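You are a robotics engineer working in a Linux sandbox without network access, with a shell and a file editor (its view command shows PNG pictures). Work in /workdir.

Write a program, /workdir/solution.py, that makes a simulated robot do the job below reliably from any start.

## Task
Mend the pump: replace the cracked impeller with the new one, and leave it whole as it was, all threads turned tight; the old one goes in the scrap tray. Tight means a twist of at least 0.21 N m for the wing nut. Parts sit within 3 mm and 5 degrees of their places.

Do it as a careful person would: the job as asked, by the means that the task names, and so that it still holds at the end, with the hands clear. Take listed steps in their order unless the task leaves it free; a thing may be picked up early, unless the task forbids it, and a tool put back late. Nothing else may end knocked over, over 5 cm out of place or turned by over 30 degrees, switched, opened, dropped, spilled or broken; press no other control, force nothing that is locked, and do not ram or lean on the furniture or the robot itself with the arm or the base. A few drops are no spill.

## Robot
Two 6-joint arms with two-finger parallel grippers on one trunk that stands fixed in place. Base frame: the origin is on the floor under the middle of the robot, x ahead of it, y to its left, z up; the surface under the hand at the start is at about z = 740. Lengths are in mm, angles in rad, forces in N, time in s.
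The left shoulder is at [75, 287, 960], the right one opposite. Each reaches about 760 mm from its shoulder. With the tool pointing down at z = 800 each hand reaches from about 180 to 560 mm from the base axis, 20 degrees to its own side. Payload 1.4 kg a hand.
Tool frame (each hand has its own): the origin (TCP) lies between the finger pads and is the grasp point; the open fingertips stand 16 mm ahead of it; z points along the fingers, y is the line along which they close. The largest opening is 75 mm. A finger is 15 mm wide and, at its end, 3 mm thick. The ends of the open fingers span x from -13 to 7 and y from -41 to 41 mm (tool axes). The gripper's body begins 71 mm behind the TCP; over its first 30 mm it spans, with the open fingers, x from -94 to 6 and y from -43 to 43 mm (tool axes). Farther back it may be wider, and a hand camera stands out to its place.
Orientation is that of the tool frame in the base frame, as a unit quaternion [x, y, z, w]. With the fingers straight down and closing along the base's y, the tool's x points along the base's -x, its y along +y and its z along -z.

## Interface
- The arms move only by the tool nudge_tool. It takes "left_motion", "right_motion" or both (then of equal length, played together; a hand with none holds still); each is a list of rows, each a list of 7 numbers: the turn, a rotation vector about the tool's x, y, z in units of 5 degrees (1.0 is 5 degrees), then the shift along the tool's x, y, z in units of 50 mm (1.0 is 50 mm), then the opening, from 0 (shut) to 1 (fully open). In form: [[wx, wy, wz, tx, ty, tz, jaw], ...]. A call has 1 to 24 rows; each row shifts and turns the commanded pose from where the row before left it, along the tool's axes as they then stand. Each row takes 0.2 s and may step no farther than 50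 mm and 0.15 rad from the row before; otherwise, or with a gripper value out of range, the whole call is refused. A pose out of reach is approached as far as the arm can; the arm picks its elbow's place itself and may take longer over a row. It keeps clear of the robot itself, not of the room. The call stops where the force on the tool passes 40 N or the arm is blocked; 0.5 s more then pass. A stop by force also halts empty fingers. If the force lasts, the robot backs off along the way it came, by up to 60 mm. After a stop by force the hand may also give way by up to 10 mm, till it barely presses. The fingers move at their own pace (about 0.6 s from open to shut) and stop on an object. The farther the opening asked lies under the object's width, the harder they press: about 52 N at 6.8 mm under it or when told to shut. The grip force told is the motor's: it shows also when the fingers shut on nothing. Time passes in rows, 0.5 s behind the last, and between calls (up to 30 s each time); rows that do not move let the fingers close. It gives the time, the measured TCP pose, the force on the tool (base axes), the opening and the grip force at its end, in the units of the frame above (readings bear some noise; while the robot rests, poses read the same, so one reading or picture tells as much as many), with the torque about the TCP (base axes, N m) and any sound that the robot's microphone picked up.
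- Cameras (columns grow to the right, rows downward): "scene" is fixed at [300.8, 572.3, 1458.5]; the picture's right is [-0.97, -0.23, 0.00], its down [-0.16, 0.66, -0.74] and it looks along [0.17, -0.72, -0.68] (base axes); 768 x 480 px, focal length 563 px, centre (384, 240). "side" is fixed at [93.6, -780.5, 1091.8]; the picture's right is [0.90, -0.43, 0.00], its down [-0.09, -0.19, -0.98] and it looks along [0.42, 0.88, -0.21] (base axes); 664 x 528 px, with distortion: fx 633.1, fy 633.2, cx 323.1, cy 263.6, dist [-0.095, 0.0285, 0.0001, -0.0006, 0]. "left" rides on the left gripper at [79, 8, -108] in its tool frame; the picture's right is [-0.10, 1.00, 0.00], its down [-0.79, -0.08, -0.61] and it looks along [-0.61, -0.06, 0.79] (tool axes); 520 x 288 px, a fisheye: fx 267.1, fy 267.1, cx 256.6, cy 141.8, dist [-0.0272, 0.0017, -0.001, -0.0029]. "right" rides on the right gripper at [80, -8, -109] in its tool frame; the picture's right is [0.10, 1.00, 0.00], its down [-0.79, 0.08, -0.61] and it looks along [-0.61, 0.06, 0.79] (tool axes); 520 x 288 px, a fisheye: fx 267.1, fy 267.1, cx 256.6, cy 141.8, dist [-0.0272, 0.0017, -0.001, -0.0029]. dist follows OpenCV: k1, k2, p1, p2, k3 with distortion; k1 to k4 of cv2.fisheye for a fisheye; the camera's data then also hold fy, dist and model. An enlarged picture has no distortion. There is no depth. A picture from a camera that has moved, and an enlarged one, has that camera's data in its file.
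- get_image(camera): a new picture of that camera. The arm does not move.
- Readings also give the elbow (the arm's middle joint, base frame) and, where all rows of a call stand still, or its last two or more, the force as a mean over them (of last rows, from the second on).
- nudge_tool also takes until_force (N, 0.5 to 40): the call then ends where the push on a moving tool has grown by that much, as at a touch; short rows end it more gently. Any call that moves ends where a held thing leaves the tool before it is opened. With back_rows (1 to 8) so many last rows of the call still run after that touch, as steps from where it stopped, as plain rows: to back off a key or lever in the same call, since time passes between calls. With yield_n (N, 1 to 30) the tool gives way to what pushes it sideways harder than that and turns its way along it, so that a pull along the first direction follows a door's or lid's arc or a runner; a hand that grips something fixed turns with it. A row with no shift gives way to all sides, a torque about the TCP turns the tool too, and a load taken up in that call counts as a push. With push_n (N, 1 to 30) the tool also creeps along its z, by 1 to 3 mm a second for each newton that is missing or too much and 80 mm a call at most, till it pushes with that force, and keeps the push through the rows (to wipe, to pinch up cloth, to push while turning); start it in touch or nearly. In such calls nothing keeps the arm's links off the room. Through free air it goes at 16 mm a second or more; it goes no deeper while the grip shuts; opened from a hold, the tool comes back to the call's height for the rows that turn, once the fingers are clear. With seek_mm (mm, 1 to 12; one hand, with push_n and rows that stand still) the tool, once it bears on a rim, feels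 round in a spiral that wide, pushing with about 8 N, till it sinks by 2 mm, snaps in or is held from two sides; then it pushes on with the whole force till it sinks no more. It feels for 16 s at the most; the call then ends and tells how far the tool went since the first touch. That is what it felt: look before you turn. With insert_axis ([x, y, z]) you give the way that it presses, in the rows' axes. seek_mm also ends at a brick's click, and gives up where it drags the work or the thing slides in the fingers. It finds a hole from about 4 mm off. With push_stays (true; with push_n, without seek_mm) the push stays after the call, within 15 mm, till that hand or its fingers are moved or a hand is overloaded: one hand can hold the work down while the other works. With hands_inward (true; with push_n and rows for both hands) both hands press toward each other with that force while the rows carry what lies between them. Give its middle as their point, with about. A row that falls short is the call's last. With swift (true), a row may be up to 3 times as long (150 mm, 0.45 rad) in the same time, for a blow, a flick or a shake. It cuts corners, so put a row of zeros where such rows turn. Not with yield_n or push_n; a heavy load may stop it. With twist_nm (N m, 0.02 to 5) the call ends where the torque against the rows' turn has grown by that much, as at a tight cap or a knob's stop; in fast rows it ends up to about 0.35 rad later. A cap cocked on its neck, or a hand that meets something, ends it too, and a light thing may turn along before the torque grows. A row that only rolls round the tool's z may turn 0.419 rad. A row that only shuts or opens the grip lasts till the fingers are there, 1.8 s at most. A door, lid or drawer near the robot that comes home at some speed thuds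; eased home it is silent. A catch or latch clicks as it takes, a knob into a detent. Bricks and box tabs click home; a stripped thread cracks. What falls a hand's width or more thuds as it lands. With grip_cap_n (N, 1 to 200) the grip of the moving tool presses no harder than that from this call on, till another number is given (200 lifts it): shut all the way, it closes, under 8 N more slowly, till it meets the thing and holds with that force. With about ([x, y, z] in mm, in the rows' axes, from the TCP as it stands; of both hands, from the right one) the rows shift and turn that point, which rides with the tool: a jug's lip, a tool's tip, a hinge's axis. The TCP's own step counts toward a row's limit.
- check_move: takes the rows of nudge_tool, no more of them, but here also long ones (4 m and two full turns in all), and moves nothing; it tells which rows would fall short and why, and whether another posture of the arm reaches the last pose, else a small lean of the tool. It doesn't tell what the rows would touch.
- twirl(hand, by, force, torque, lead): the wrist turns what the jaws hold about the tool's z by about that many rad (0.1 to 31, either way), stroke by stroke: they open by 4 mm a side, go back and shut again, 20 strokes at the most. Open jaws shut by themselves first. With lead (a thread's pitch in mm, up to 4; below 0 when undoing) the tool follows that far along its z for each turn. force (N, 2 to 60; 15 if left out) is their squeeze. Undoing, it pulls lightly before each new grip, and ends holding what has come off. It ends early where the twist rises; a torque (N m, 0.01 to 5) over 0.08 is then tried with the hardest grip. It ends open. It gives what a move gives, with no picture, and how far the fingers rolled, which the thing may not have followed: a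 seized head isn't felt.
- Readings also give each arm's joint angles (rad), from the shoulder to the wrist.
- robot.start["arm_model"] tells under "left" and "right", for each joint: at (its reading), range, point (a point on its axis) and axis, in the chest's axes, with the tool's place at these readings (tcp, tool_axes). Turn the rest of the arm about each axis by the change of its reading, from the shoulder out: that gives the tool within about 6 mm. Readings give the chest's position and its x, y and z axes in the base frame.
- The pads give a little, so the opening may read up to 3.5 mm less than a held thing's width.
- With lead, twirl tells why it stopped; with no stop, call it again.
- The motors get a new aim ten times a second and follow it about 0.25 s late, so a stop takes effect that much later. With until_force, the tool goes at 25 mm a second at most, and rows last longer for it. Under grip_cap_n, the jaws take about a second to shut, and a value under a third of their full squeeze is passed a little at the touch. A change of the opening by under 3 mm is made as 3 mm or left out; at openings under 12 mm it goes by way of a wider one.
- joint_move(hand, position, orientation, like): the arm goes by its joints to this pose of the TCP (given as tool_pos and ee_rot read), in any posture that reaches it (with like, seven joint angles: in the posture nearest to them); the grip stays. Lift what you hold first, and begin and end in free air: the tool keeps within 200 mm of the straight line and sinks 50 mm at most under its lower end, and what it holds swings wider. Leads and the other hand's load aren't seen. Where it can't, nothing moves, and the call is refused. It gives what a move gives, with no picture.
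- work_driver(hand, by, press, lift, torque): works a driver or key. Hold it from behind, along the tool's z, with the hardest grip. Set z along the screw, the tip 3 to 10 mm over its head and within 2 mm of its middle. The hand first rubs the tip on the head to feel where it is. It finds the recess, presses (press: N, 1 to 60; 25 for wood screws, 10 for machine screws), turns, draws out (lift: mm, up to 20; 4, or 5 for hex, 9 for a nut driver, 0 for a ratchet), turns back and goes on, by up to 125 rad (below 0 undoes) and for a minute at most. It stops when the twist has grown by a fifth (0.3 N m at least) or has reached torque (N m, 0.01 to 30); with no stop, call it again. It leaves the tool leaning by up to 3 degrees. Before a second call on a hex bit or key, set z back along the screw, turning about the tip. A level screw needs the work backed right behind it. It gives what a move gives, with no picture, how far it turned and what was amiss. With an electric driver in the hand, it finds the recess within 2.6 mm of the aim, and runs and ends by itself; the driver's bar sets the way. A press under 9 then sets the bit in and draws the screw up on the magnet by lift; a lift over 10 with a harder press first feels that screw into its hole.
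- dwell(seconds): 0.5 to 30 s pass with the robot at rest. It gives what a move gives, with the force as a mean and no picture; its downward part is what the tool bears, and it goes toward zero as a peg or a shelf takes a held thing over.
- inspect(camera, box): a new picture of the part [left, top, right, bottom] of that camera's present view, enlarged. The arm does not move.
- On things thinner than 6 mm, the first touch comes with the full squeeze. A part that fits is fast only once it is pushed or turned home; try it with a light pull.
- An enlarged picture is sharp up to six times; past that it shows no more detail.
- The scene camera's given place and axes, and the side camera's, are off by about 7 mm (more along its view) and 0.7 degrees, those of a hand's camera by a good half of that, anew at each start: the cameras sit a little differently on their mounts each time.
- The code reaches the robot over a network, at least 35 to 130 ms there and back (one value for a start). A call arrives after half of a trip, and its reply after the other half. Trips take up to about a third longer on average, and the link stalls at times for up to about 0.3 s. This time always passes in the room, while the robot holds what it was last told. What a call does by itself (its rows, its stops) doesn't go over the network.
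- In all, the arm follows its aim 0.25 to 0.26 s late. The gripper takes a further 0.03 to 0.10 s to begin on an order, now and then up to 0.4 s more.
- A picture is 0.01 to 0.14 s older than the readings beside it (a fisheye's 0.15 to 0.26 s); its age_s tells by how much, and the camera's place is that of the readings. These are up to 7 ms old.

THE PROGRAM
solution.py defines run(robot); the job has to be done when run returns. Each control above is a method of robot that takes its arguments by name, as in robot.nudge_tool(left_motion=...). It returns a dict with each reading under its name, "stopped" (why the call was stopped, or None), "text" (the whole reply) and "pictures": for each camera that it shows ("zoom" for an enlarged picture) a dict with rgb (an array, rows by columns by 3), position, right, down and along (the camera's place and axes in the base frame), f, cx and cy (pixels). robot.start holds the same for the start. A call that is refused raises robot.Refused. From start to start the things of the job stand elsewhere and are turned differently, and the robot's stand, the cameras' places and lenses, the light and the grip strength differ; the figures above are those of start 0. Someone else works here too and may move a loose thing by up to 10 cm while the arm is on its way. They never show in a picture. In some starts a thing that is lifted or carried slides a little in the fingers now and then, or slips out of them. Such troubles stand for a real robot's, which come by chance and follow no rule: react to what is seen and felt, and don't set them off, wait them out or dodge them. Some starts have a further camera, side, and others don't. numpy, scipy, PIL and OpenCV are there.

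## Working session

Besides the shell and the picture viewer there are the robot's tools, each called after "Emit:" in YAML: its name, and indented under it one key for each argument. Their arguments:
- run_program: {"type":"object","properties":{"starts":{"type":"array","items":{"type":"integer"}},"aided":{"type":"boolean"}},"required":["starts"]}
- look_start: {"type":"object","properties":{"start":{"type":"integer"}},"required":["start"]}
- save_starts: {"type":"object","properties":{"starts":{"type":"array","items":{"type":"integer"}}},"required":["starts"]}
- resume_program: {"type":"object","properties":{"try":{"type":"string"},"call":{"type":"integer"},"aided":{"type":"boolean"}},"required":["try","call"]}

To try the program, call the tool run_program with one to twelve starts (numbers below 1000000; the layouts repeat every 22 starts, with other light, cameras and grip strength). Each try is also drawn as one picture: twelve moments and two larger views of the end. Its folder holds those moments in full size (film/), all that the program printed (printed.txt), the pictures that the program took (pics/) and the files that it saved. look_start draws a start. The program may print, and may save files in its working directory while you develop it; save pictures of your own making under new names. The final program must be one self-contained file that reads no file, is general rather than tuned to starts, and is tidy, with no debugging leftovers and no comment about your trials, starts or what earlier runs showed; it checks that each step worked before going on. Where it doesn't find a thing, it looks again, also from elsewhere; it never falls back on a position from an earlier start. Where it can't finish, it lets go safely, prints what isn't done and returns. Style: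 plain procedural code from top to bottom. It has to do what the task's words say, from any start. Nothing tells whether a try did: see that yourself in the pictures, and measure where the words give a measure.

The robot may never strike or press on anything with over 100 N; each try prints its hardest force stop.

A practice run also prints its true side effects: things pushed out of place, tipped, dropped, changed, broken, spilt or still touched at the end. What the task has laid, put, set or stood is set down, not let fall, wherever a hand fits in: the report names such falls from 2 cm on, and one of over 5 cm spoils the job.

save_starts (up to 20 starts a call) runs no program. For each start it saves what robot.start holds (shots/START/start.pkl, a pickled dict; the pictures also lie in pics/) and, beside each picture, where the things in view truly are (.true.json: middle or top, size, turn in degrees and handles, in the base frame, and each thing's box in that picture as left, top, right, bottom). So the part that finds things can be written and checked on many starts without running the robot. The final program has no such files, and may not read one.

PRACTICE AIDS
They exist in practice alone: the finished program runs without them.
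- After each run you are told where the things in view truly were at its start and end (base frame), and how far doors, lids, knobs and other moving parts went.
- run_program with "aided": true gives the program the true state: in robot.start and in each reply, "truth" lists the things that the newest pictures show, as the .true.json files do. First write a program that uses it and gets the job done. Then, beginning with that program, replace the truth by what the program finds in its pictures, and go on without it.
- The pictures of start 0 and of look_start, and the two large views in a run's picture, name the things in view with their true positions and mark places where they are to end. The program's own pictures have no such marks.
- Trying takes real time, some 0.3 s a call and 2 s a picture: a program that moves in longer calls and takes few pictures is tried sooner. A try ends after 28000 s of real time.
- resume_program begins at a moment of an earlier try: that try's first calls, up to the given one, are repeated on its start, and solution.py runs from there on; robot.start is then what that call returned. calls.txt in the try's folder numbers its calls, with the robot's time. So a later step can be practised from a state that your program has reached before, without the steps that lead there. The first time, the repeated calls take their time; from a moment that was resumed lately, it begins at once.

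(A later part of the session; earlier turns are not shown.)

View /workdir/v/a.png

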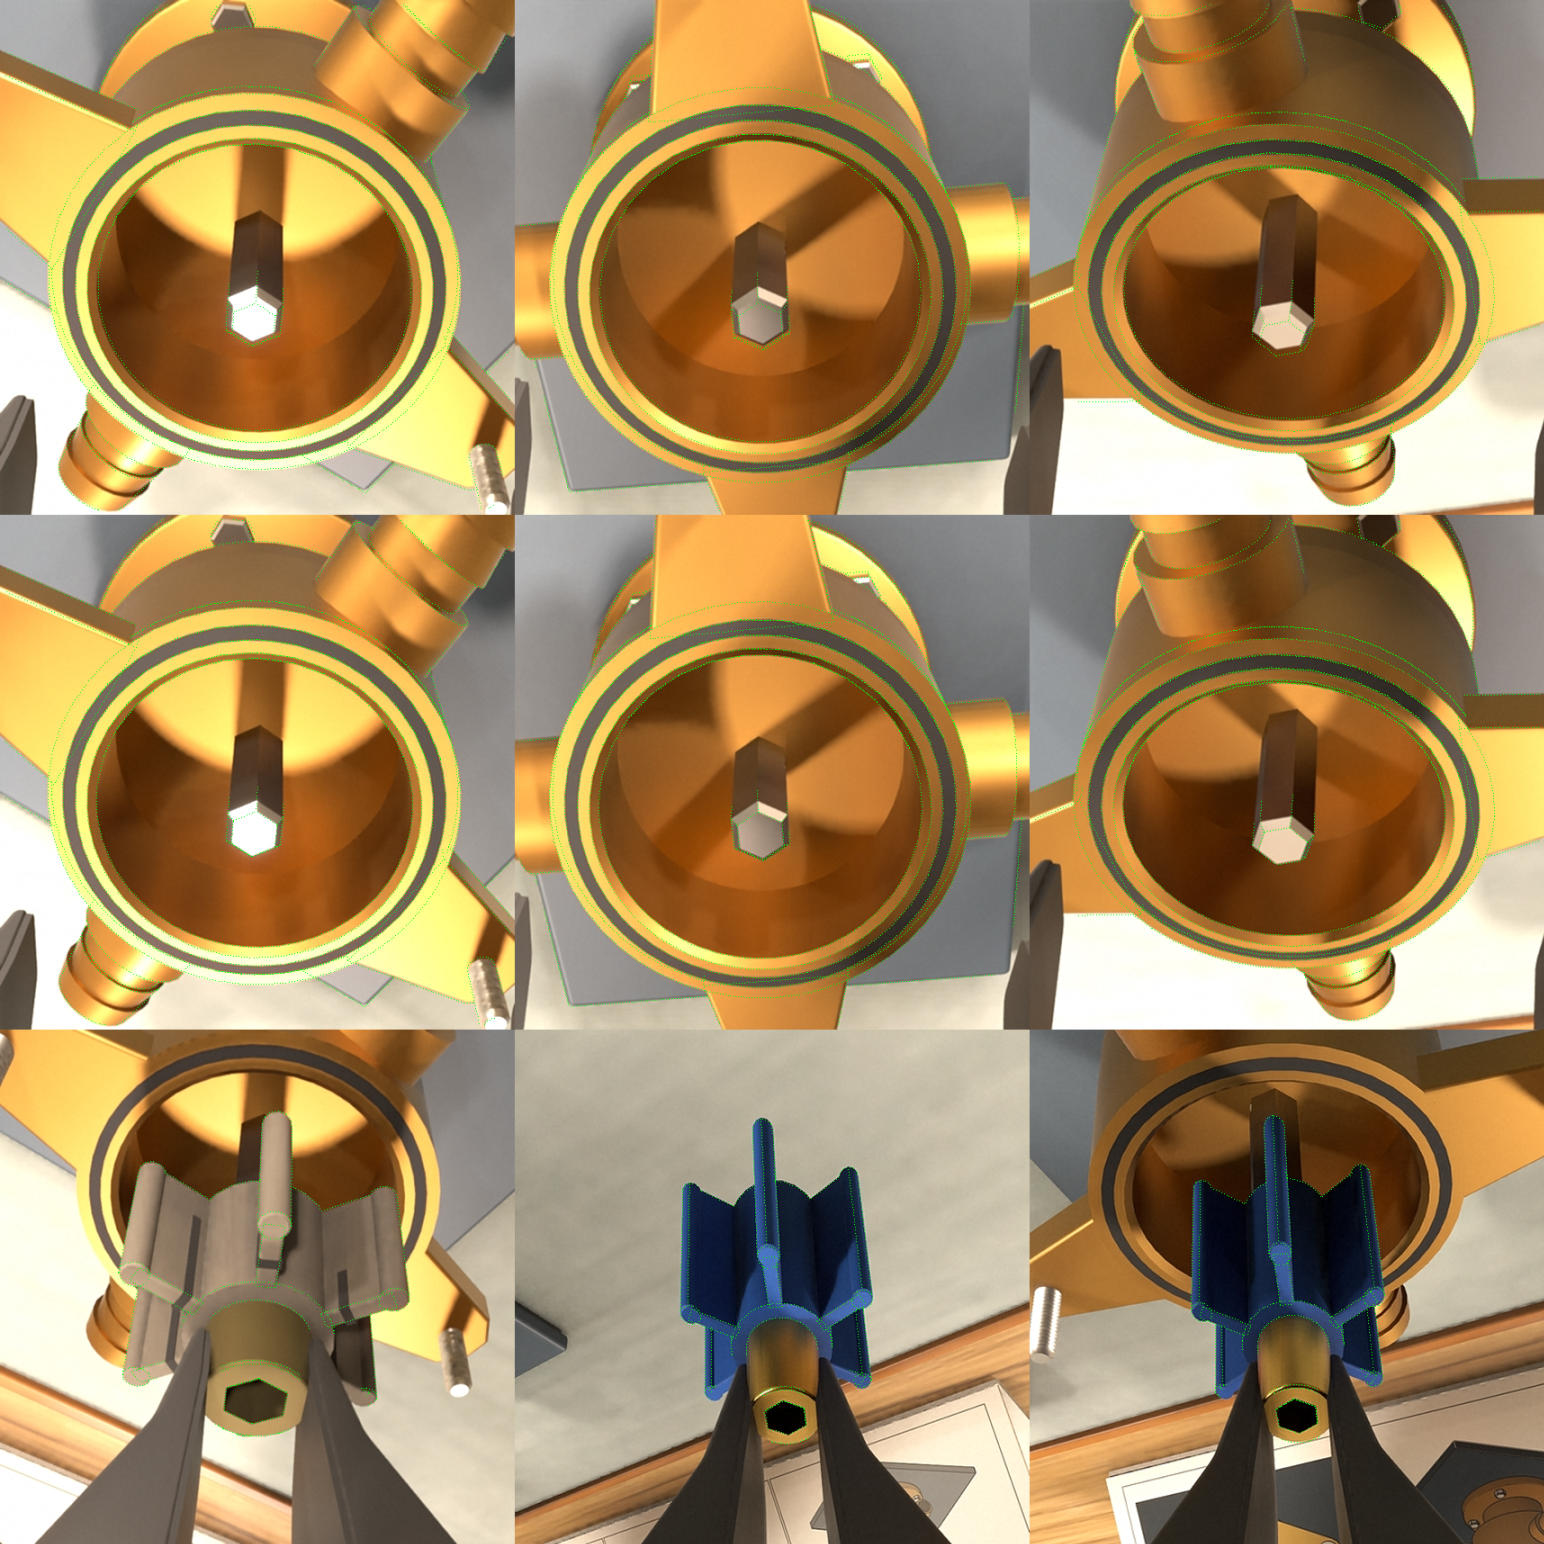

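```bash
cd /workdir && ls . src dev runs && cat build.sh && cat src/a_geo.py src/b_arm.py
```

```text
.:
__pycache__
build.sh
dev
pics
runs
shots
solution.py
src
start0
v

dev:
common.py
common_x.py
e1.py
e2.py
e3.py
e4.py
e5.py
e6.py
e7.py
e8.py
geo0.py
harness.py
k1.py
kin0.py
kv.py
m1.py
m2.py
m3.py
m4.py
mounts.pkl
r1.py
s1.py
shape.pkl
shapefit.py
t1.py
t2.py
t3.py
t4.py
t5.py
t6.py
t7.py
views.pkl
vis0.py
x_base.py

runs:
003_start0
004_start0
005_start0
005_start22
006_start0
006_start1
006_start14
006_start2
006_start22
006_start3
006_start4
006_start5
006_start6
006_start8
007_start0
008_start0
009_start0
010_start0
011_start0
012_start0

src:
a_geo.py
b_arm.py
c_vis.py
d_parts.py
e_look.py
#!/bin/bash
# usage: build.sh experiment.py
cd /workdir; cat src/[a-x]_*.py dev/harness.py "$@" > solution.py; python3 -m py_compile solution.py
import cv2
import numpy as np
from scipy.spatial import ConvexHull
from scipy.spatial.transform import Rotation

# ---------------------------------------------------------------- frames


def turn(vector):
    return cv2.Rodrigues(np.array(vector, float))[0]


def frame(rotation=np.eye(3), place=(0, 0, 0)):
    pose = np.eye(4)
    pose[:3, :3], pose[:3, 3] = rotation, place
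    return pose


def at(x=0, y=0, z=0, yaw=0):
    return frame(turn([0, 0, np.radians(yaw)]), (x, y, z))


def inv(pose):
    return frame(pose[:3, :3].T, -pose[:3, :3].T @ pose[:3, 3])


def apply(pose, points):
    return np.asarray(points) @ pose[:3, :3].T + pose[:3, 3]


def bump(pose, step):
    """Shift a pose and turn it about its own origin, both in the outer axes."""
    return frame(turn(step[3:]) @ pose[:3, :3], pose[:3, 3] + step[:3])


def offset(goal, pose):
    """The step with which bump takes pose to goal."""
    return np.r_[goal[:3, 3] - pose[:3, 3], Rotation.from_matrix(goal[:3, :3] @ pose[:3, :3].T).as_rotvec()]


def line(start, goal, stride=30.0, swing=0.12):
    """Evenly spaced poses on the straight way, without the start."""
    step = offset(goal, start)
    count = int(np.ceil(max(np.linalg.norm(step[:3]) / stride, np.linalg.norm(step[3:]) / swing, 1e-6)))
    return [bump(start, step * (i + 1) / count) for i in range(count)]


def pointing(yaw, lean):
    """Tool axes: fingers down, leaning toward the heading yaw, closing across it (degrees)."""
    return at(yaw=yaw) @ frame(turn([0, -np.radians(lean), 0]) @ np.diag([-1.0, 1, -1]))


def yaw_of(pose):
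    return np.degrees(np.arctan2(-pose[0, 1], pose[1, 1]))


def tilt_of(pose):
    return np.degrees(np.arccos(np.clip(pose[2, 2], -1, 1)))


def wrap(angle, period=360):
    return (angle + period / 2) % period - period / 2


def lever(arm):
    """Maps a step of one point of a body to the step of the point that lies arm farther on."""
    matrix = np.eye(6)
    matrix[:3, 3:] = np.cross(np.eye(3), arm).T
    return matrix


# ---------------------------------------------------------------- arms

HANDS = ('left', 'right')
SIDE = {'left': 1, 'right': -1}
JOINTS = [0, 1, 3, 4, 5, 6]
FRICTION = np.array([4.5, 15, 11, 8, 7, 5.5]) / 1000  # how far each joint trails its aim, rad
STIFFNESS = np.array([80, 80, 80, 40, 12, 10]) * 1000  # N mm per rad
STRETCHED = 0.3  # the elbow's reading with the arm all but straight
ARM = {}
JOB = {}


class Trouble(Exception):
    """A step did not work out."""


def forward(hand, q):
    """Tool pose as the motors read it, in the base frame, and its Jacobian."""
    arm = ARM[hand]
    rotation, shift = JOB['chest'][:3, :3], JOB['chest'][:3, 3]
    axes, points = [], []
    for axis, point, angle in zip(arm['axes'], arm['points'], q - arm['zero']):
        axes.append(rotation @ axis)
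        points.append(rotation @ point + shift)
        rotation = rotation @ turn(axis * angle)
        shift = points[-1] - rotation @ point
    pose = frame(rotation, shift) @ arm['tool']
    return pose, np.r_[np.cross(axes, pose[:3, 3] - points).T, np.array(axes).T]


def inverse(hand, goal, q):
    """Joint angles near q at which the motors read goal, or None."""
    for _ in range(25):
        pose, jacobian = forward(hand, q)
        change = np.linalg.lstsq(jacobian, offset(goal, pose), rcond=None)[0]
        q = q + change * min(1, 0.4 / max(abs(change).max(), 1e-9))
        if abs(change).max() < 1e-4:
            return q
    return None


# What parts the true tool pose from its reading: joint offsets, the stand and the tool's seat.
SPREAD = np.r_[[0.035] * 6, [12] * 3, [0.04] * 3, [2] * 3, [0.005] * 3]
LOCAL_SPREAD, LOCAL_RANGE = 0.004, 0.45


def influence(pose, jacobian):
    return np.c_[jacobian, lever(pose[:3, 3] - apply(JOB['stand'], [0, 0, 850])), np.kron(np.eye(2), pose[:3, :3])]


def error_at(hand, q):
    """Step from the read to the true tool pose, as learnt from the pictures so far."""
    arm = ARM[hand]
    if not arm['sightings']:
        return np.zeros(6)
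    pose, jacobian = forward(hand, q)
    near = np.exp(-0.5 * ((arm['seen_at'] - q) ** 2).sum(1) / LOCAL_RANGE ** 2)
    return influence(pose, jacobian) @ arm['overall'] + jacobian @ (near @ arm['local'])


def learn(hand, q, true_pose, noise):
    """Add a sighting of the true tool pose to the arm's error model, a Gaussian process."""
    arm = ARM[hand]
    pose, jacobian = forward(hand, q)
    axes = np.kron(np.eye(2), JOB['stand'][:3, :3])
    noise = axes @ noise @ axes.T + jacobian @ jacobian.T * 0.0008 ** 2
    arm['sightings'].append((q, offset(JOB['stand'] @ true_pose, pose), influence(pose, jacobian), noise))
    angles, errors, effects, noises = (np.array(column) for column in zip(*arm['sightings']))
    effect = effects.reshape(-1, len(SPREAD))
    near = np.exp(-0.5 * ((angles[:, None] - angles) ** 2).sum(2) / LOCAL_RANGE ** 2)
    kernel = effect * SPREAD ** 2 @ effect.T + LOCAL_SPREAD ** 2 * np.kron(near, np.ones((6, 6))) * (effect[:, :6] @ effect[:, :6].T)
    for i, block in enumerate(noises):
        kernel[6 * i:6 * i + 6, 6 * i:6 * i + 6] += block
    weights = np.linalg.solve(kernel, errors.ravel())
    arm['seen_at'] = angles
    arm['overall'] = SPREAD ** 2 * (effect.T @ weights)
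    arm['local'] = LOCAL_SPREAD ** 2 * np.einsum('nij,ni->nj', effects[:, :, :6], weights.reshape(-1, 6))


def tool_pose(hand, q=None):
    """True tool pose in the pump's frame."""
    q = ARM[hand]['q'] if q is None else q
    return inv(JOB['stand']) @ bump(forward(hand, q)[0], error_at(hand, q))


def joints_for(hand, goal, q=None):
    """Joint angles that truly bring the tool to goal (pump's frame), or None."""
    q = ARM[hand]['q'] if q is None else q
    for _ in range(3):
        q = inverse(hand, bump(JOB['stand'] @ goal, -error_at(hand, q)), q)
        if q is None:
            return None
    return q


def room(hand, q):
    """How far the joints are from their ends and the elbow from being stretched, rad."""
    if q is None:
        return -1.0
    low, high = ARM[hand]['range'].T
    return min((q - low).min(), (high - q).min(), 0.6 * (q[2] - STRETCHED))


def note(reply):
    for hand in HANDS:
        arm = ARM[hand]
        q = np.array(reply[hand + '_joint angles'])[JOINTS]
        arm['q'] = inverse(hand, frame(forward(hand, q)[0][:3, :3], reply[hand + '_tool_pos']), q)
        arm['gap'], arm['grip'] = reply[hand + '_finger_gap'], reply[hand + '_grip_force']
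        axes = JOB['stand'][:3, :3].T
        arm['force'], arm['torque'] = axes @ reply[hand + '_contact_force'], axes @ reply[hand + '_wrist_torque']
    return reply['stopped']


def camera_frame(picture):
    axes = np.array([picture['right'], picture['down'], picture['along']]).T
    return frame(Rotation.from_matrix(axes).as_matrix(), picture['position'])


def set_up(robot):
    start = robot.start
    JOB.clear()
    JOB.update(robot=robot, stand=np.eye(4), chest=frame(np.array(start['chest axes']).T, start['chest position']))
    for hand in HANDS:
        model = start['arm_model'][hand]
        axes = np.array(model['axis'])[JOINTS]
        ARM[hand] = dict(axes=axes / np.linalg.norm(axes, axis=1)[:, None], points=np.array(model['point'])[JOINTS],
                         zero=np.array(model['at'])[JOINTS], range=np.array(model['range'])[JOINTS],
                         tool=frame(Rotation.from_matrix(np.array(model['tool_axes']).T).as_matrix(), model['tcp']),
                         sightings=[], jaw=1.0, holds=None, load=0.0)
    note(start)
    for hand in HANDS:
        arm = ARM[hand]
        arm['aim'] = forward(hand, arm['q'])[0]
        arm['told_mount'] = inv(arm['aim']) @ camera_frame(start['pictures'][hand])
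        arm['mount'] = arm['told_mount']


def play(hand, aims, gap=None, **options):
    """Send the arm through aims (poses as the motors read them). Tells why it was stopped, if so."""
    arm = ARM[hand]
    if gap is not None:
        arm['jaw'] = float(np.clip(gap / 75, 0, 1))
    poses = [arm['aim']]
    for aim in aims:
        poses += line(poses[-1], aim, *((135, 0.435) if options.get('swift') else (45, 0.145)))
    for first in range(0, len(poses) - 1, 24):
        part = poses[first:first + 25]
        steps = [offset(inv(a) @ b, np.eye(4)).round(8) for a, b in zip(part, part[1:])]
        rows = [[*(np.degrees(step[3:]) / 5).tolist(), *(step[:3] / 50).tolist(), arm['jaw']] for step in steps]
        stopped = note(JOB['robot'].nudge_tool(**{hand + '_motion': rows}, **options))
        arm['aim'] = part[-1]
        if stopped:
            reached = forward(hand, arm['q'])[0]
            way = [pose for a, b in zip(part, part[1:]) for pose in line(a, b, 0.5, 0.005)]
            arm['aim'] = min(way, key=lambda pose: np.linalg.norm(offset(pose, reached) * [1, 1, 1, 200, 200, 200]))
            return stopped
    return None


def aim_for(hand, q, press=0.0, drag=0):
    """The aim that holds the joints at q while the tool bears its load and presses down by press (N)."""
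    lift = ARM[hand]['load'] - press
    return forward(hand, q + lift * forward(hand, q)[1][2] / STIFFNESS + drag * FRICTION)[0]


def lead(hand, angles, press=0.0):
    """Aims that run ahead of a way through the joint angles by what friction holds back, and rest at its end."""
    aims, last, drag = [], ARM[hand]['q'], np.zeros(6)
    for q in angles:
        drag = np.clip(drag + (q - last) / (0.35 * FRICTION), -1, 1)
        aims.append(aim_for(hand, q, press, drag))
        last = q
    return aims + [aims[-1], aim_for(hand, last, press)]


def trace(hand, poses):
    angles = [ARM[hand]['q']]
    for pose in poses:
        angles.append(joints_for(hand, pose, angles[-1]))
        if room(hand, angles[-1]) < 0:
            raise Trouble('a pose is out of the %s hand\'s reach' % hand)
    return angles[1:]


def follow(hand, poses, gap=None, press=0.0, **options):
    """Move the tool through true poses in the pump's frame."""
    return play(hand, lead(hand, trace(hand, poses), press), gap, **options)


def move(hand, goal, gap=None, stride=25.0, **options):
    return follow(hand, line(tool_pose(hand), goal, stride), gap, **options)


def swing(hand, q, gap=None):
    """Go to these joint angles, all joints evenly."""
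    start = ARM[hand]['q']
    count = int(np.ceil(abs(q - start).max() / 0.09)) + 1
    return play(hand, lead(hand, np.linspace(start, q, count + 1)[1:]), gap)


def jaws(hand, gap, rows=4, **options):
    return play(hand, [ARM[hand]['aim']] * rows, gap, **options)
```

```bash
cd /workdir && cat src/c_vis.py src/d_parts.py src/e_look.py
```

```text
# ---------------------------------------------------------------- shapes and edges


def ring(radius, z, x=0, y=0, count=48, phase=0):
    angles = np.arange(count) * 2 * np.pi / count + phase
    return np.c_[x + radius * np.cos(angles), y + radius * np.sin(angles), np.full(count, z)]


def box(half_x, half_y, low, high, x=0, y=0):
    return np.array([[x + a * half_x, y + b * half_y, z] for a in (-1, 1) for b in (-1, 1) for z in (low, high)], float)


def solid(*corners, tracked=True, hides=True):
    """The convex body round these corners. Its edges are looked for if it is tracked."""
    points = np.vstack(corners).astype(float)
    hull = ConvexHull(points)
    planes = hull.equations
    edges = np.array([(face[k - 1], face[k - 2], i, other[k]) for i, (face, other) in enumerate(zip(hull.simplices, hull.neighbors))
                      for k in range(3) if other[k] > i and planes[i, :3] @ planes[other[k], :3] < 1 - 1e-7])
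    return dict(starts=points[edges[:, 0]], ends=points[edges[:, 1]], near=planes[edges[:, 2]], far=planes[edges[:, 3]],
                planes=np.unique(planes.round(6), axis=0), middle=points.mean(0),
                radius=np.linalg.norm(points - points.mean(0), axis=1).max(), tracked=tracked, hides=hides)


def placed(solids, pose):
    back = inv(pose)
    return [dict(body, **{key: apply(pose, body[key]) for key in ('starts', 'ends', 'middle')},
                 **{key: body[key] @ back for key in ('near', 'far', 'planes')}) for body in solids]


def hidden(solids, eye, points, margin=0.15):
    """Which of the points lie behind one of the solids."""
    behind = np.zeros(len(points), bool)
    rays = (points - eye) / np.linalg.norm(points - eye, axis=1)[:, None]
    for body in solids:
        way = body['middle'] - eye
        which = np.flatnonzero(~behind & (way @ way - (rays @ way) ** 2 < body['radius'] ** 2))
        if body['hides'] and len(which):
            planes = body['planes']
            a = planes[:, :3] @ eye + planes[:, 3] + margin
            b = points[which] @ planes[:, :3].T + planes[:, 3] + margin
            crossing = a / np.where(a == b, 1e-9, a - b)
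            enters = np.where((a > 0) & (b <= 0), crossing, 0).max(1)
            leaves = np.where((a <= 0) & (b > 0), crossing, 1).min(1)
            behind[which] = (enters < leaves) & ~((a > 0) & (b > 0)).any(1)
    return behind


def outline(solids, eye, spacing):
    """Points on the visible outlines and creases, spacing rad apart, and the edges' directions."""
    points, directions = [], []
    for body in solids:
        if body['tracked']:
            near, far = (body[key][:, :3] @ eye + body[key][:, 3] > 0 for key in ('near', 'far'))
            sharp = (body['near'][:, :3] * body['far'][:, :3]).sum(1) < 0.8
            shown = (near != far) | (near & far & sharp)
            starts, spans = body['starts'][shown], (body['ends'] - body['starts'])[shown]
            rays = starts + spans / 2 - eye
            lengths = np.linalg.norm(np.cross(spans, rays), axis=1) / (rays ** 2).sum(1) / spacing
            sums = np.r_[0, np.cumsum(lengths)]
            marks = np.arange(0.5, sums[-1])
            edge = np.searchsorted(sums, marks) - 1
            points.append(starts[edge] + spans[edge] * ((marks - sums[edge]) / lengths[edge])[:, None])
            directions.append(spans[edge] / np.linalg.norm(spans[edge], axis=1)[:, None])
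    points, directions = np.vstack(points), np.vstack(directions)
    free = ~hidden(solids, eye, points)
    return points[free], directions[free]


def project(picture, points):
    """Pixels of points given in the camera's frame."""
    radius = np.maximum(np.hypot(points[..., 0], points[..., 1]), 1e-9)
    if picture.get('model') == 'fisheye':
        angle = np.arctan2(radius, points[..., 2])
        scale = angle * np.polyval([*picture['dist'][::-1], 1], np.minimum(angle ** 2, 2)) / radius
    else:
        scale = 1 / np.maximum(points[..., 2], 1e-3)
    return np.stack([picture['cx'] - 0.5 + picture['f'] * points[..., 0] * scale,
                     picture['cy'] - 0.5 + picture.get('fy', picture['f']) * points[..., 1] * scale], -1)


def rays_of(picture, pixels):
    """Unit rays through pixels, in the camera's frame."""
    flat = (np.asarray(pixels, float) + 0.5 - [picture['cx'], picture['cy']]) / [picture['f'], picture.get('fy', picture['f'])]
    radius = np.maximum(np.linalg.norm(flat, axis=-1, keepdims=True), 1e-9)
    angle = np.arctan(radius)
    if picture.get('model') == 'fisheye':
        for _ in range(6):
            angle = radius / np.polyval([*picture['dist'][::-1], 1], angle ** 2)
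    return np.concatenate([flat / radius * np.sin(angle), np.cos(angle)], -1)


def in_view(picture, points):
    pixels = project(picture, points)
    inside = (points[..., 2] > 10) & (pixels > 4).all(-1) & (pixels < np.array(picture['rgb'].shape[1::-1]) - 5).all(-1)
    return pixels, inside


def slopes(picture, blur):
    """Gradients of brightness and of two colour contrasts along the columns and the rows."""
    if ('slopes', blur) not in picture:
        red, green, blue = np.sqrt(cv2.GaussianBlur(picture['rgb'].astype(np.float32), (0, 0), blur) + 8).transpose(2, 0, 1)
        layers = np.dstack([(red + green + blue) / 3, (red - blue) * 1.2, red + blue - 2 * green])
        picture['slopes', blur] = cv2.Sobel(layers, -1, 1, 0, scale=1 / 8), cv2.Sobel(layers, -1, 0, 1, scale=1 / 8)
    return picture['slopes', blur]


def model_edges(picture, solids, pose, others, spacing):
    """Edge points of solids at pose that the picture can show: points, pixels and normals."""
    camera = picture['pose']
    points, directions = outline(solids, apply(inv(pose), camera[:3, 3]), spacing / picture['f'])
    points, directions = apply(pose, points), directions @ pose[:3, :3].T
    pixels, inside = in_view(picture, apply(inv(camera), points))
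    inside[inside] = ~hidden(others, camera[:3, 3], points[inside])
    points, directions, pixels = points[inside], directions[inside], pixels[inside]
    along = project(picture, apply(inv(camera), points + 0.1 * directions)) - pixels
    return points, pixels, along[:, ::-1] * [1, -1] / np.maximum(np.linalg.norm(along, axis=1), 1e-9)[:, None]


def nearest_edges(picture, pixels, normals, reach, brighter=False):
    """Distance along each normal to the likeliest edge, and how clear that edge is (0 to 1)."""
    steps = np.arange(-reach, reach + 0.01, 0.5)
    columns, rows = (pixels.T[:, :, None] + normals.T[:, :, None] * steps).astype(np.float32)
    dx, dy = (cv2.remap(layer, columns, rows, cv2.INTER_CUBIC) for layer in slopes(picture, picture['blur']))
    nx, ny = normals.T[:, :, None, None]
    across, along = dx * nx + dy * ny, dx * ny - dy * nx
    if brighter:
        strength = clear = np.maximum(across[..., 0], 0)
        score = strength[:, 1:-1]
    else:
        strength = np.sqrt((across ** 2).sum(2))
        clear = np.sqrt(np.maximum(strength ** 2 - 4 * (along ** 2).sum(2), 0))
        score = (clear / (clear + 0.3) * np.exp(-0.5 * (steps / (0.6 * reach)) ** 2))[:, 1:-1]
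    peak = (strength[:, 1:-1] > strength[:, :-2]) & (strength[:, 1:-1] >= strength[:, 2:])
    i, j = np.arange(len(pixels)), (score * peak).argmax(1)
    before, top, after = strength[i, j], strength[i, j + 1], strength[i, j + 2]
    distance = steps[j + 1] + 0.5 * np.clip(0.5 * (before - after) / np.minimum(before - 2 * top + after, -1e-6), -0.5, 0.5)
    return distance, np.clip((clear[i, j + 1] * peak[i, j] - 0.06) / 0.25, 0, 1)


def edge_rates(picture, points, pixels, normals, origin):
    """Pixels that each edge point moves along its normal for a step of the body about origin."""
    back = inv(picture['pose'])
    rates = np.stack([((project(picture, apply(back, points + 0.01 * axis)) - pixels) * normals).sum(1) / 0.01 for axis in np.eye(3)], 1)
    return np.c_[rates, np.cross(points - origin, rates)]


def robust_step(rates, distances, weights, reach, stiffness, drift):
    step = np.zeros(6)
    for i in range(8):
        trust = weights / (1 + ((distances - rates @ step) / max(0.5 * reach * 0.75 ** i, 0.6)) ** 2) ** 2 / 6
        information = rates.T @ (rates * trust[:, None]) + stiffness
        step = np.linalg.solve(information, rates.T @ (trust * distances) - stiffness @ drift)
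    return step, information


def fit(pictures, solids, pose, spread, others=(), reaches=(8, 6, 4, 3, 3), expected=None):
    """Lay solids on the pictures' edges. spread: its columns are the steps by which pose may be off.
    Gives the pose, the share of edge points that were found, and the pose's covariance."""
    expected = pose if expected is None else expected
    stiffness = np.linalg.inv(spread @ spread.T)
    share, information = 0.0, stiffness
    for reach in reaches:
        found = []
        for picture in pictures:
            points, pixels, normals = model_edges(picture, solids, pose, [*others, *picture['hand']], 4)
            if len(points):
                found.append((edge_rates(picture, points, pixels, normals, pose[:3, 3]), *nearest_edges(picture, pixels, normals, reach)))
        if sum(len(rates) for rates, _, _ in found) < 12:
            return pose, 0.0, np.linalg.inv(stiffness)
        rates, distances, weights = (np.concatenate(column) for column in zip(*found))
        step, information = robust_step(rates, distances, weights, reach, stiffness, offset(pose, expected))
        pose = bump(pose, step)
        share = (weights * (abs(distances - rates @ step) < 1.2)).mean()
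    return pose, share, np.linalg.inv(information)


def edge_maps(picture):
    """For each of 12 directions, how near each pixel is to an edge with that normal."""
    if 'maps' not in picture:
        dx, dy = slopes(picture, 1.5)
        maps = []
        for angle in np.arange(12) * np.pi / 12:
            nx, ny = np.cos(angle), np.sin(angle)
            clear = np.sqrt(np.maximum(((dx * nx + dy * ny) ** 2 - 4 * (dx * ny - dy * nx) ** 2).sum(2), 0))
            maps.append(cv2.GaussianBlur((clear / (clear + 0.2)).astype(np.float32), (0, 0), 1.5))
        picture['maps'] = np.array(maps)
    return picture['maps']


def scores(picture, edges, origin, steps):
    """How well the edge points lie on the picture's edges after each of the steps about origin."""
    points, _, normals = edges
    direction = np.round(np.arctan2(normals[:, 1], normals[:, 0]) / np.pi * 12).astype(int) % 12
    moved = (points - origin) @ Rotation.from_rotvec(steps[:, 3:]).as_matrix().transpose(0, 2, 1) + origin + steps[:, None, :3]
    pixels, inside = in_view(picture, apply(inv(picture['pose']), moved))
    pixels = np.round(pixels * inside[..., None]).astype(int)
    return (edge_maps(picture)[direction, pixels[..., 1], pixels[..., 0]] * inside).mean(1)


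def hunt(picture, solids, pose, spread, others=(), count=2500):
    """Random search for a pose near enough for fit to take over."""
    edges = model_edges(picture, solids, pose, [*others, *picture['hand']], 7)
    if len(edges[0]) < 12:
        return pose
    edges = [column[::len(column) // 250 + 1] for column in edges]
    chance = np.random.default_rng(0)
    steps = np.r_[np.zeros((1, 6)), chance.normal(size=(count, 6)) @ spread.T]
    for i in range(7):
        best = steps[np.argsort(-scores(picture, edges, pose[:3, 3], steps))[:30]]
        steps = np.r_[best, np.repeat(best, 20, 0) + chance.normal(size=(600, 6)) @ spread.T * 0.3 * 0.7 ** i]
    return bump(pose, best[0])


# ---------------------------------------------------------------- the parts, in mm

MAT, SEAT = 752.0, 832.0  # heights of the board's mat and of the housing's top
STUDS = (58.0, -58.0)


def pipe(sign, *sections):
    return solid(*(ring(radius, sign * x, count=24)[:, [2, 0, 1]] + [0, 0, 815] for radius, x in sections))


def pump_body():
    parts = [solid(box(65, 85, MAT, 761)), solid(ring(39.8, 761), ring(39.8, 767.2)),
             solid(ring(21, 767.2), ring(21, 794.2)), solid(ring(37.8, 794.2), ring(37.8, SEAT)),
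             mark(35.3, SEAT), mark(33, SEAT), mark(30.8, SEAT)]
    for s in (-1, 1):
        parts += [pipe(s, (12.76, 30), (12.76, 47.2)), pipe(s, (9.8, 47.2), (9.8, 53.2)), pipe(s, (10.9, 53.2), (9.16, 67.4)),
                  solid(*(box(x, 0, 822.6, SEAT, y=s * y) for x, y in ((14.9, 34), (8.9, 61.9), (4, 67)))),
                  solid(*(ring(radius, z, 0, s * 58, 16) for radius, z in ((2.85, SEAT), (2.85, 848.4), (1.9, 850.3)))),
                  solid(box(3.8, 400, MAT, 755, x=s * 171.2)), solid(box(167.4, 4, MAT, 755, y=s * 396))]
        parts += [solid(*(ring(4.6, z, s * 23.4, t * 23.4, 6) for z in (767.2, 772.4))) for t in (-1, 1)]
    return parts


def finger_shapes(gap):
    tip = [[x, y, 16] for x in (-6.4, 4.95) for y in (0, 2.95)] + [[4.81, y, 14] for y in (0, 3.37)]
    knee = [[4.99, 0.25, -10.94], [4.99, 7.71, -10.94], [-29.4, 0.25, -10.94], [-29.4, 2, -10.94]]
    root = [[5.28, 2.16, -35], [5.28, 17.54, -35], [-42.9, 2.16, -35], [-42.9, 4, -35]]
    return [solid((np.array(corners) + [0, gap / 2, 0]) * [1, s, 1]) for s in (-1, 1) for corners in (tip + knee, knee + root)]


def hand_shapes(gap):
    """Somewhat more than the gripper hides from its own camera."""
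    tip, knee, root = box(7, 3.5, 17.5, 17.5, -0.5, 1.5), box(19, 5.5, -11, -11, -12, 4), box(52, 18, -60, -60, -42, 16)
    return [solid((np.r_[a, b] + [0, gap / 2, 0]) * [1, s, 1]) for s in (-1, 1) for a, b in ((tip, knee), (knee, root))] + \
        [solid(box(52, 60, -130, -55, -42))]


def mark(radius, z, y=0, count=32, phase=0):
    """The rim of a hole or of a flat ring."""
    return solid(ring(radius, z - 0.1, 0, y, count, phase), ring(radius, z + 0.05, 0, y, count, phase), hides=False)


def impeller():
    vane = [solid(box(1.75, 6.5, 0, 29.1, y=19.5)), solid(ring(2.7, 0, 0, 25.9, 12), ring(2.7, 29.1, 0, 25.9, 12))]
    return [solid(ring(14.15, 0, count=24), ring(14.15, 29.1, count=24)), mark(6, 44, count=6, phase=np.pi / 2),
            solid(ring(10, 29.1, count=24), ring(10, 43.6, count=24), ring(9.55, 44, count=24)),
            *(body for k in range(6) for body in placed(vane, at(yaw=60 * k)))]


BODY = pump_body()
COVER = [solid(*(ring(radius, z, 0, y) for z in (0, 4) for radius, y in ((38, 0), (9.86, 58), (9.86, -58)))),
         solid(ring(15.37, 4), ring(15.37, 20.8), ring(13.2, 23)), mark(3.8, 4, 58), mark(3.8, 4, -58)]
WING = ((5.2, 2.1), (14.25, 7.45), (16, 12.8), (16, 19.15), (13.1, 21), (9.05, 19.1), (5.2, 8.6))
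NUT = [solid(ring(7.55, 0, count=24), ring(7.55, 10.1, count=24)), mark(4.4, 10.1),
       *(solid(*(box(1.8, 0, z, z, y=s * y) for y, z in WING)) for s in (-1, 1))]
IMPELLER = impeller()
SHAPES = {'cover': COVER, 'left nut': NUT, 'right nut': NUT, 'old impeller': IMPELLER, 'new impeller': IMPELLER}


# ---------------------------------------------------------------- looking

PLACE = {}  # where each loose part is, in the pump's frame; a held one is left out


def aim_picture(picture):
    """Give a hand's picture the camera's pose and the hand's shapes, by the present error model."""
    hand = picture['of']
    tool = tool_pose(hand, picture['q'])
    picture['pose'] = tool @ ARM[hand]['mount']
    picture['hand'] = placed(hand_shapes(picture['gap']), tool)
    return picture


def snap(hand, window=None):
    arm = ARM[hand]
    if window is None:
        picture = dict(JOB['robot'].get_image(camera=hand)['pictures'][hand], blur=0.8)
    else:
        picture = dict(JOB['robot'].inspect(camera=hand, box=[int(edge) for edge in window])['pictures']['zoom'], blur=1.0)
    q = inverse(hand, camera_frame(picture) @ inv(arm['told_mount']), arm['q'])
    picture.update(of=hand, q=q, gap=arm['gap'])
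    return aim_picture(picture)


def zoom(hand, point, radius):
    """An enlarged picture of what lies within radius of a point."""
    lens = JOB['robot'].start['pictures'][hand]
    seen = apply(inv(tool_pose(hand) @ ARM[hand]['mount']), point)
    half = int(np.clip(lens['f'] * radius / np.linalg.norm(seen), 35, 130))
    column, row = np.clip(project(lens, seen), half, np.array(lens['rgb'].shape[1::-1]) - half).astype(int)
    return snap(hand, [column - half, row - half, column + half, row + half])


def calibrate(hand):
    """Find where the hand's camera truly sits, from the dark fingers' outlines at three openings."""
    arm = ARM[hand]
    pictures = []
    for gap, window in ((15, (200, 50, 320, 170)), (38, (200, 50, 320, 170)), (75, (170, 20, 350, 200))):
        jaws(hand, gap, 5)
        pictures.append(snap(hand, window))
    shift = np.eye(4)
    for reach in (40, 30, 20, 12, 8, 6, 4, 3, 3):
        found = []
        for picture in pictures:
            picture['pose'] = arm['told_mount']
            shapes, eye = placed(finger_shapes(picture['gap']), shift), picture['pose'][:3, 3]
            points, pixels, normals = model_edges(picture, shapes, np.eye(4), [], 4)
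            before, after = (hidden(shapes, eye, apply(picture['pose'], 400 * rays_of(picture, pixels + s * normals)), 0) for s in (-1.5, 1.5))
            keep = (before != after) & (apply(inv(shift), points)[:, 2] > -33)
            points, pixels, normals = points[keep], pixels[keep], (normals * np.where(before, 1, -1)[:, None])[keep]
            found.append((edge_rates(picture, points, pixels, normals, eye), *nearest_edges(picture, pixels, normals, reach, True)))
        rates, distances, weights = (np.concatenate(column) for column in zip(*found))
        step, _ = robust_step(rates, distances, weights, reach, np.diag([3.0 ** -2] * 3 + [0.005 ** -2] * 3), offset(shift @ at(*eye), at(*eye)))
        shift = bump(at(*eye), step) @ inv(at(*eye)) @ shift
    arm['mount'] = inv(shift) @ arm['told_mount']
    return (weights * (abs(distances) < 1)).mean()


def loose_shapes(*left_out):
    shapes = [body for name, pose in PLACE.items() if name not in left_out for body in placed(SHAPES[name], pose)]
    for hand in HANDS:
        if ARM[hand]['holds'] and ARM[hand]['holds'] not in left_out:
            shapes += placed(SHAPES[ARM[hand]['holds']], tool_pose(hand) @ ARM[hand]['grasp'])
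    return shapes


def bearings(pictures, doubt=0):
    """Fit the pump to a hand's pictures and learn from it where the tool truly is."""
    hand, q = pictures[0]['of'], pictures[0]['q']
    pivot = at(z=SEAT)
    shapes, others = placed(BODY + loose_shapes(*(name for name in SHAPES if name not in JOB['fixed'])), inv(pivot)), loose_shapes(*JOB['fixed'])
    spread = np.diag([1, 1, 1, 0.005, 0.005, 0.005])
    pose = hunt(pictures[0], shapes, pivot, spread * doubt, others) if doubt else pivot
    pose, share, covariance = fit(pictures, shapes, pose, spread * max(2 * doubt, 6), others, expected=pivot)
    if share > 0.3:
        tool = pivot @ inv(pose) @ tool_pose(hand, q)
        carry = lever(tool[:3, 3] - pivot[:3, 3])
        learn(hand, q, tool, carry @ covariance @ carry.T)
        for picture in pictures:
            aim_picture(picture)
    return share, offset(pose, pivot)
```

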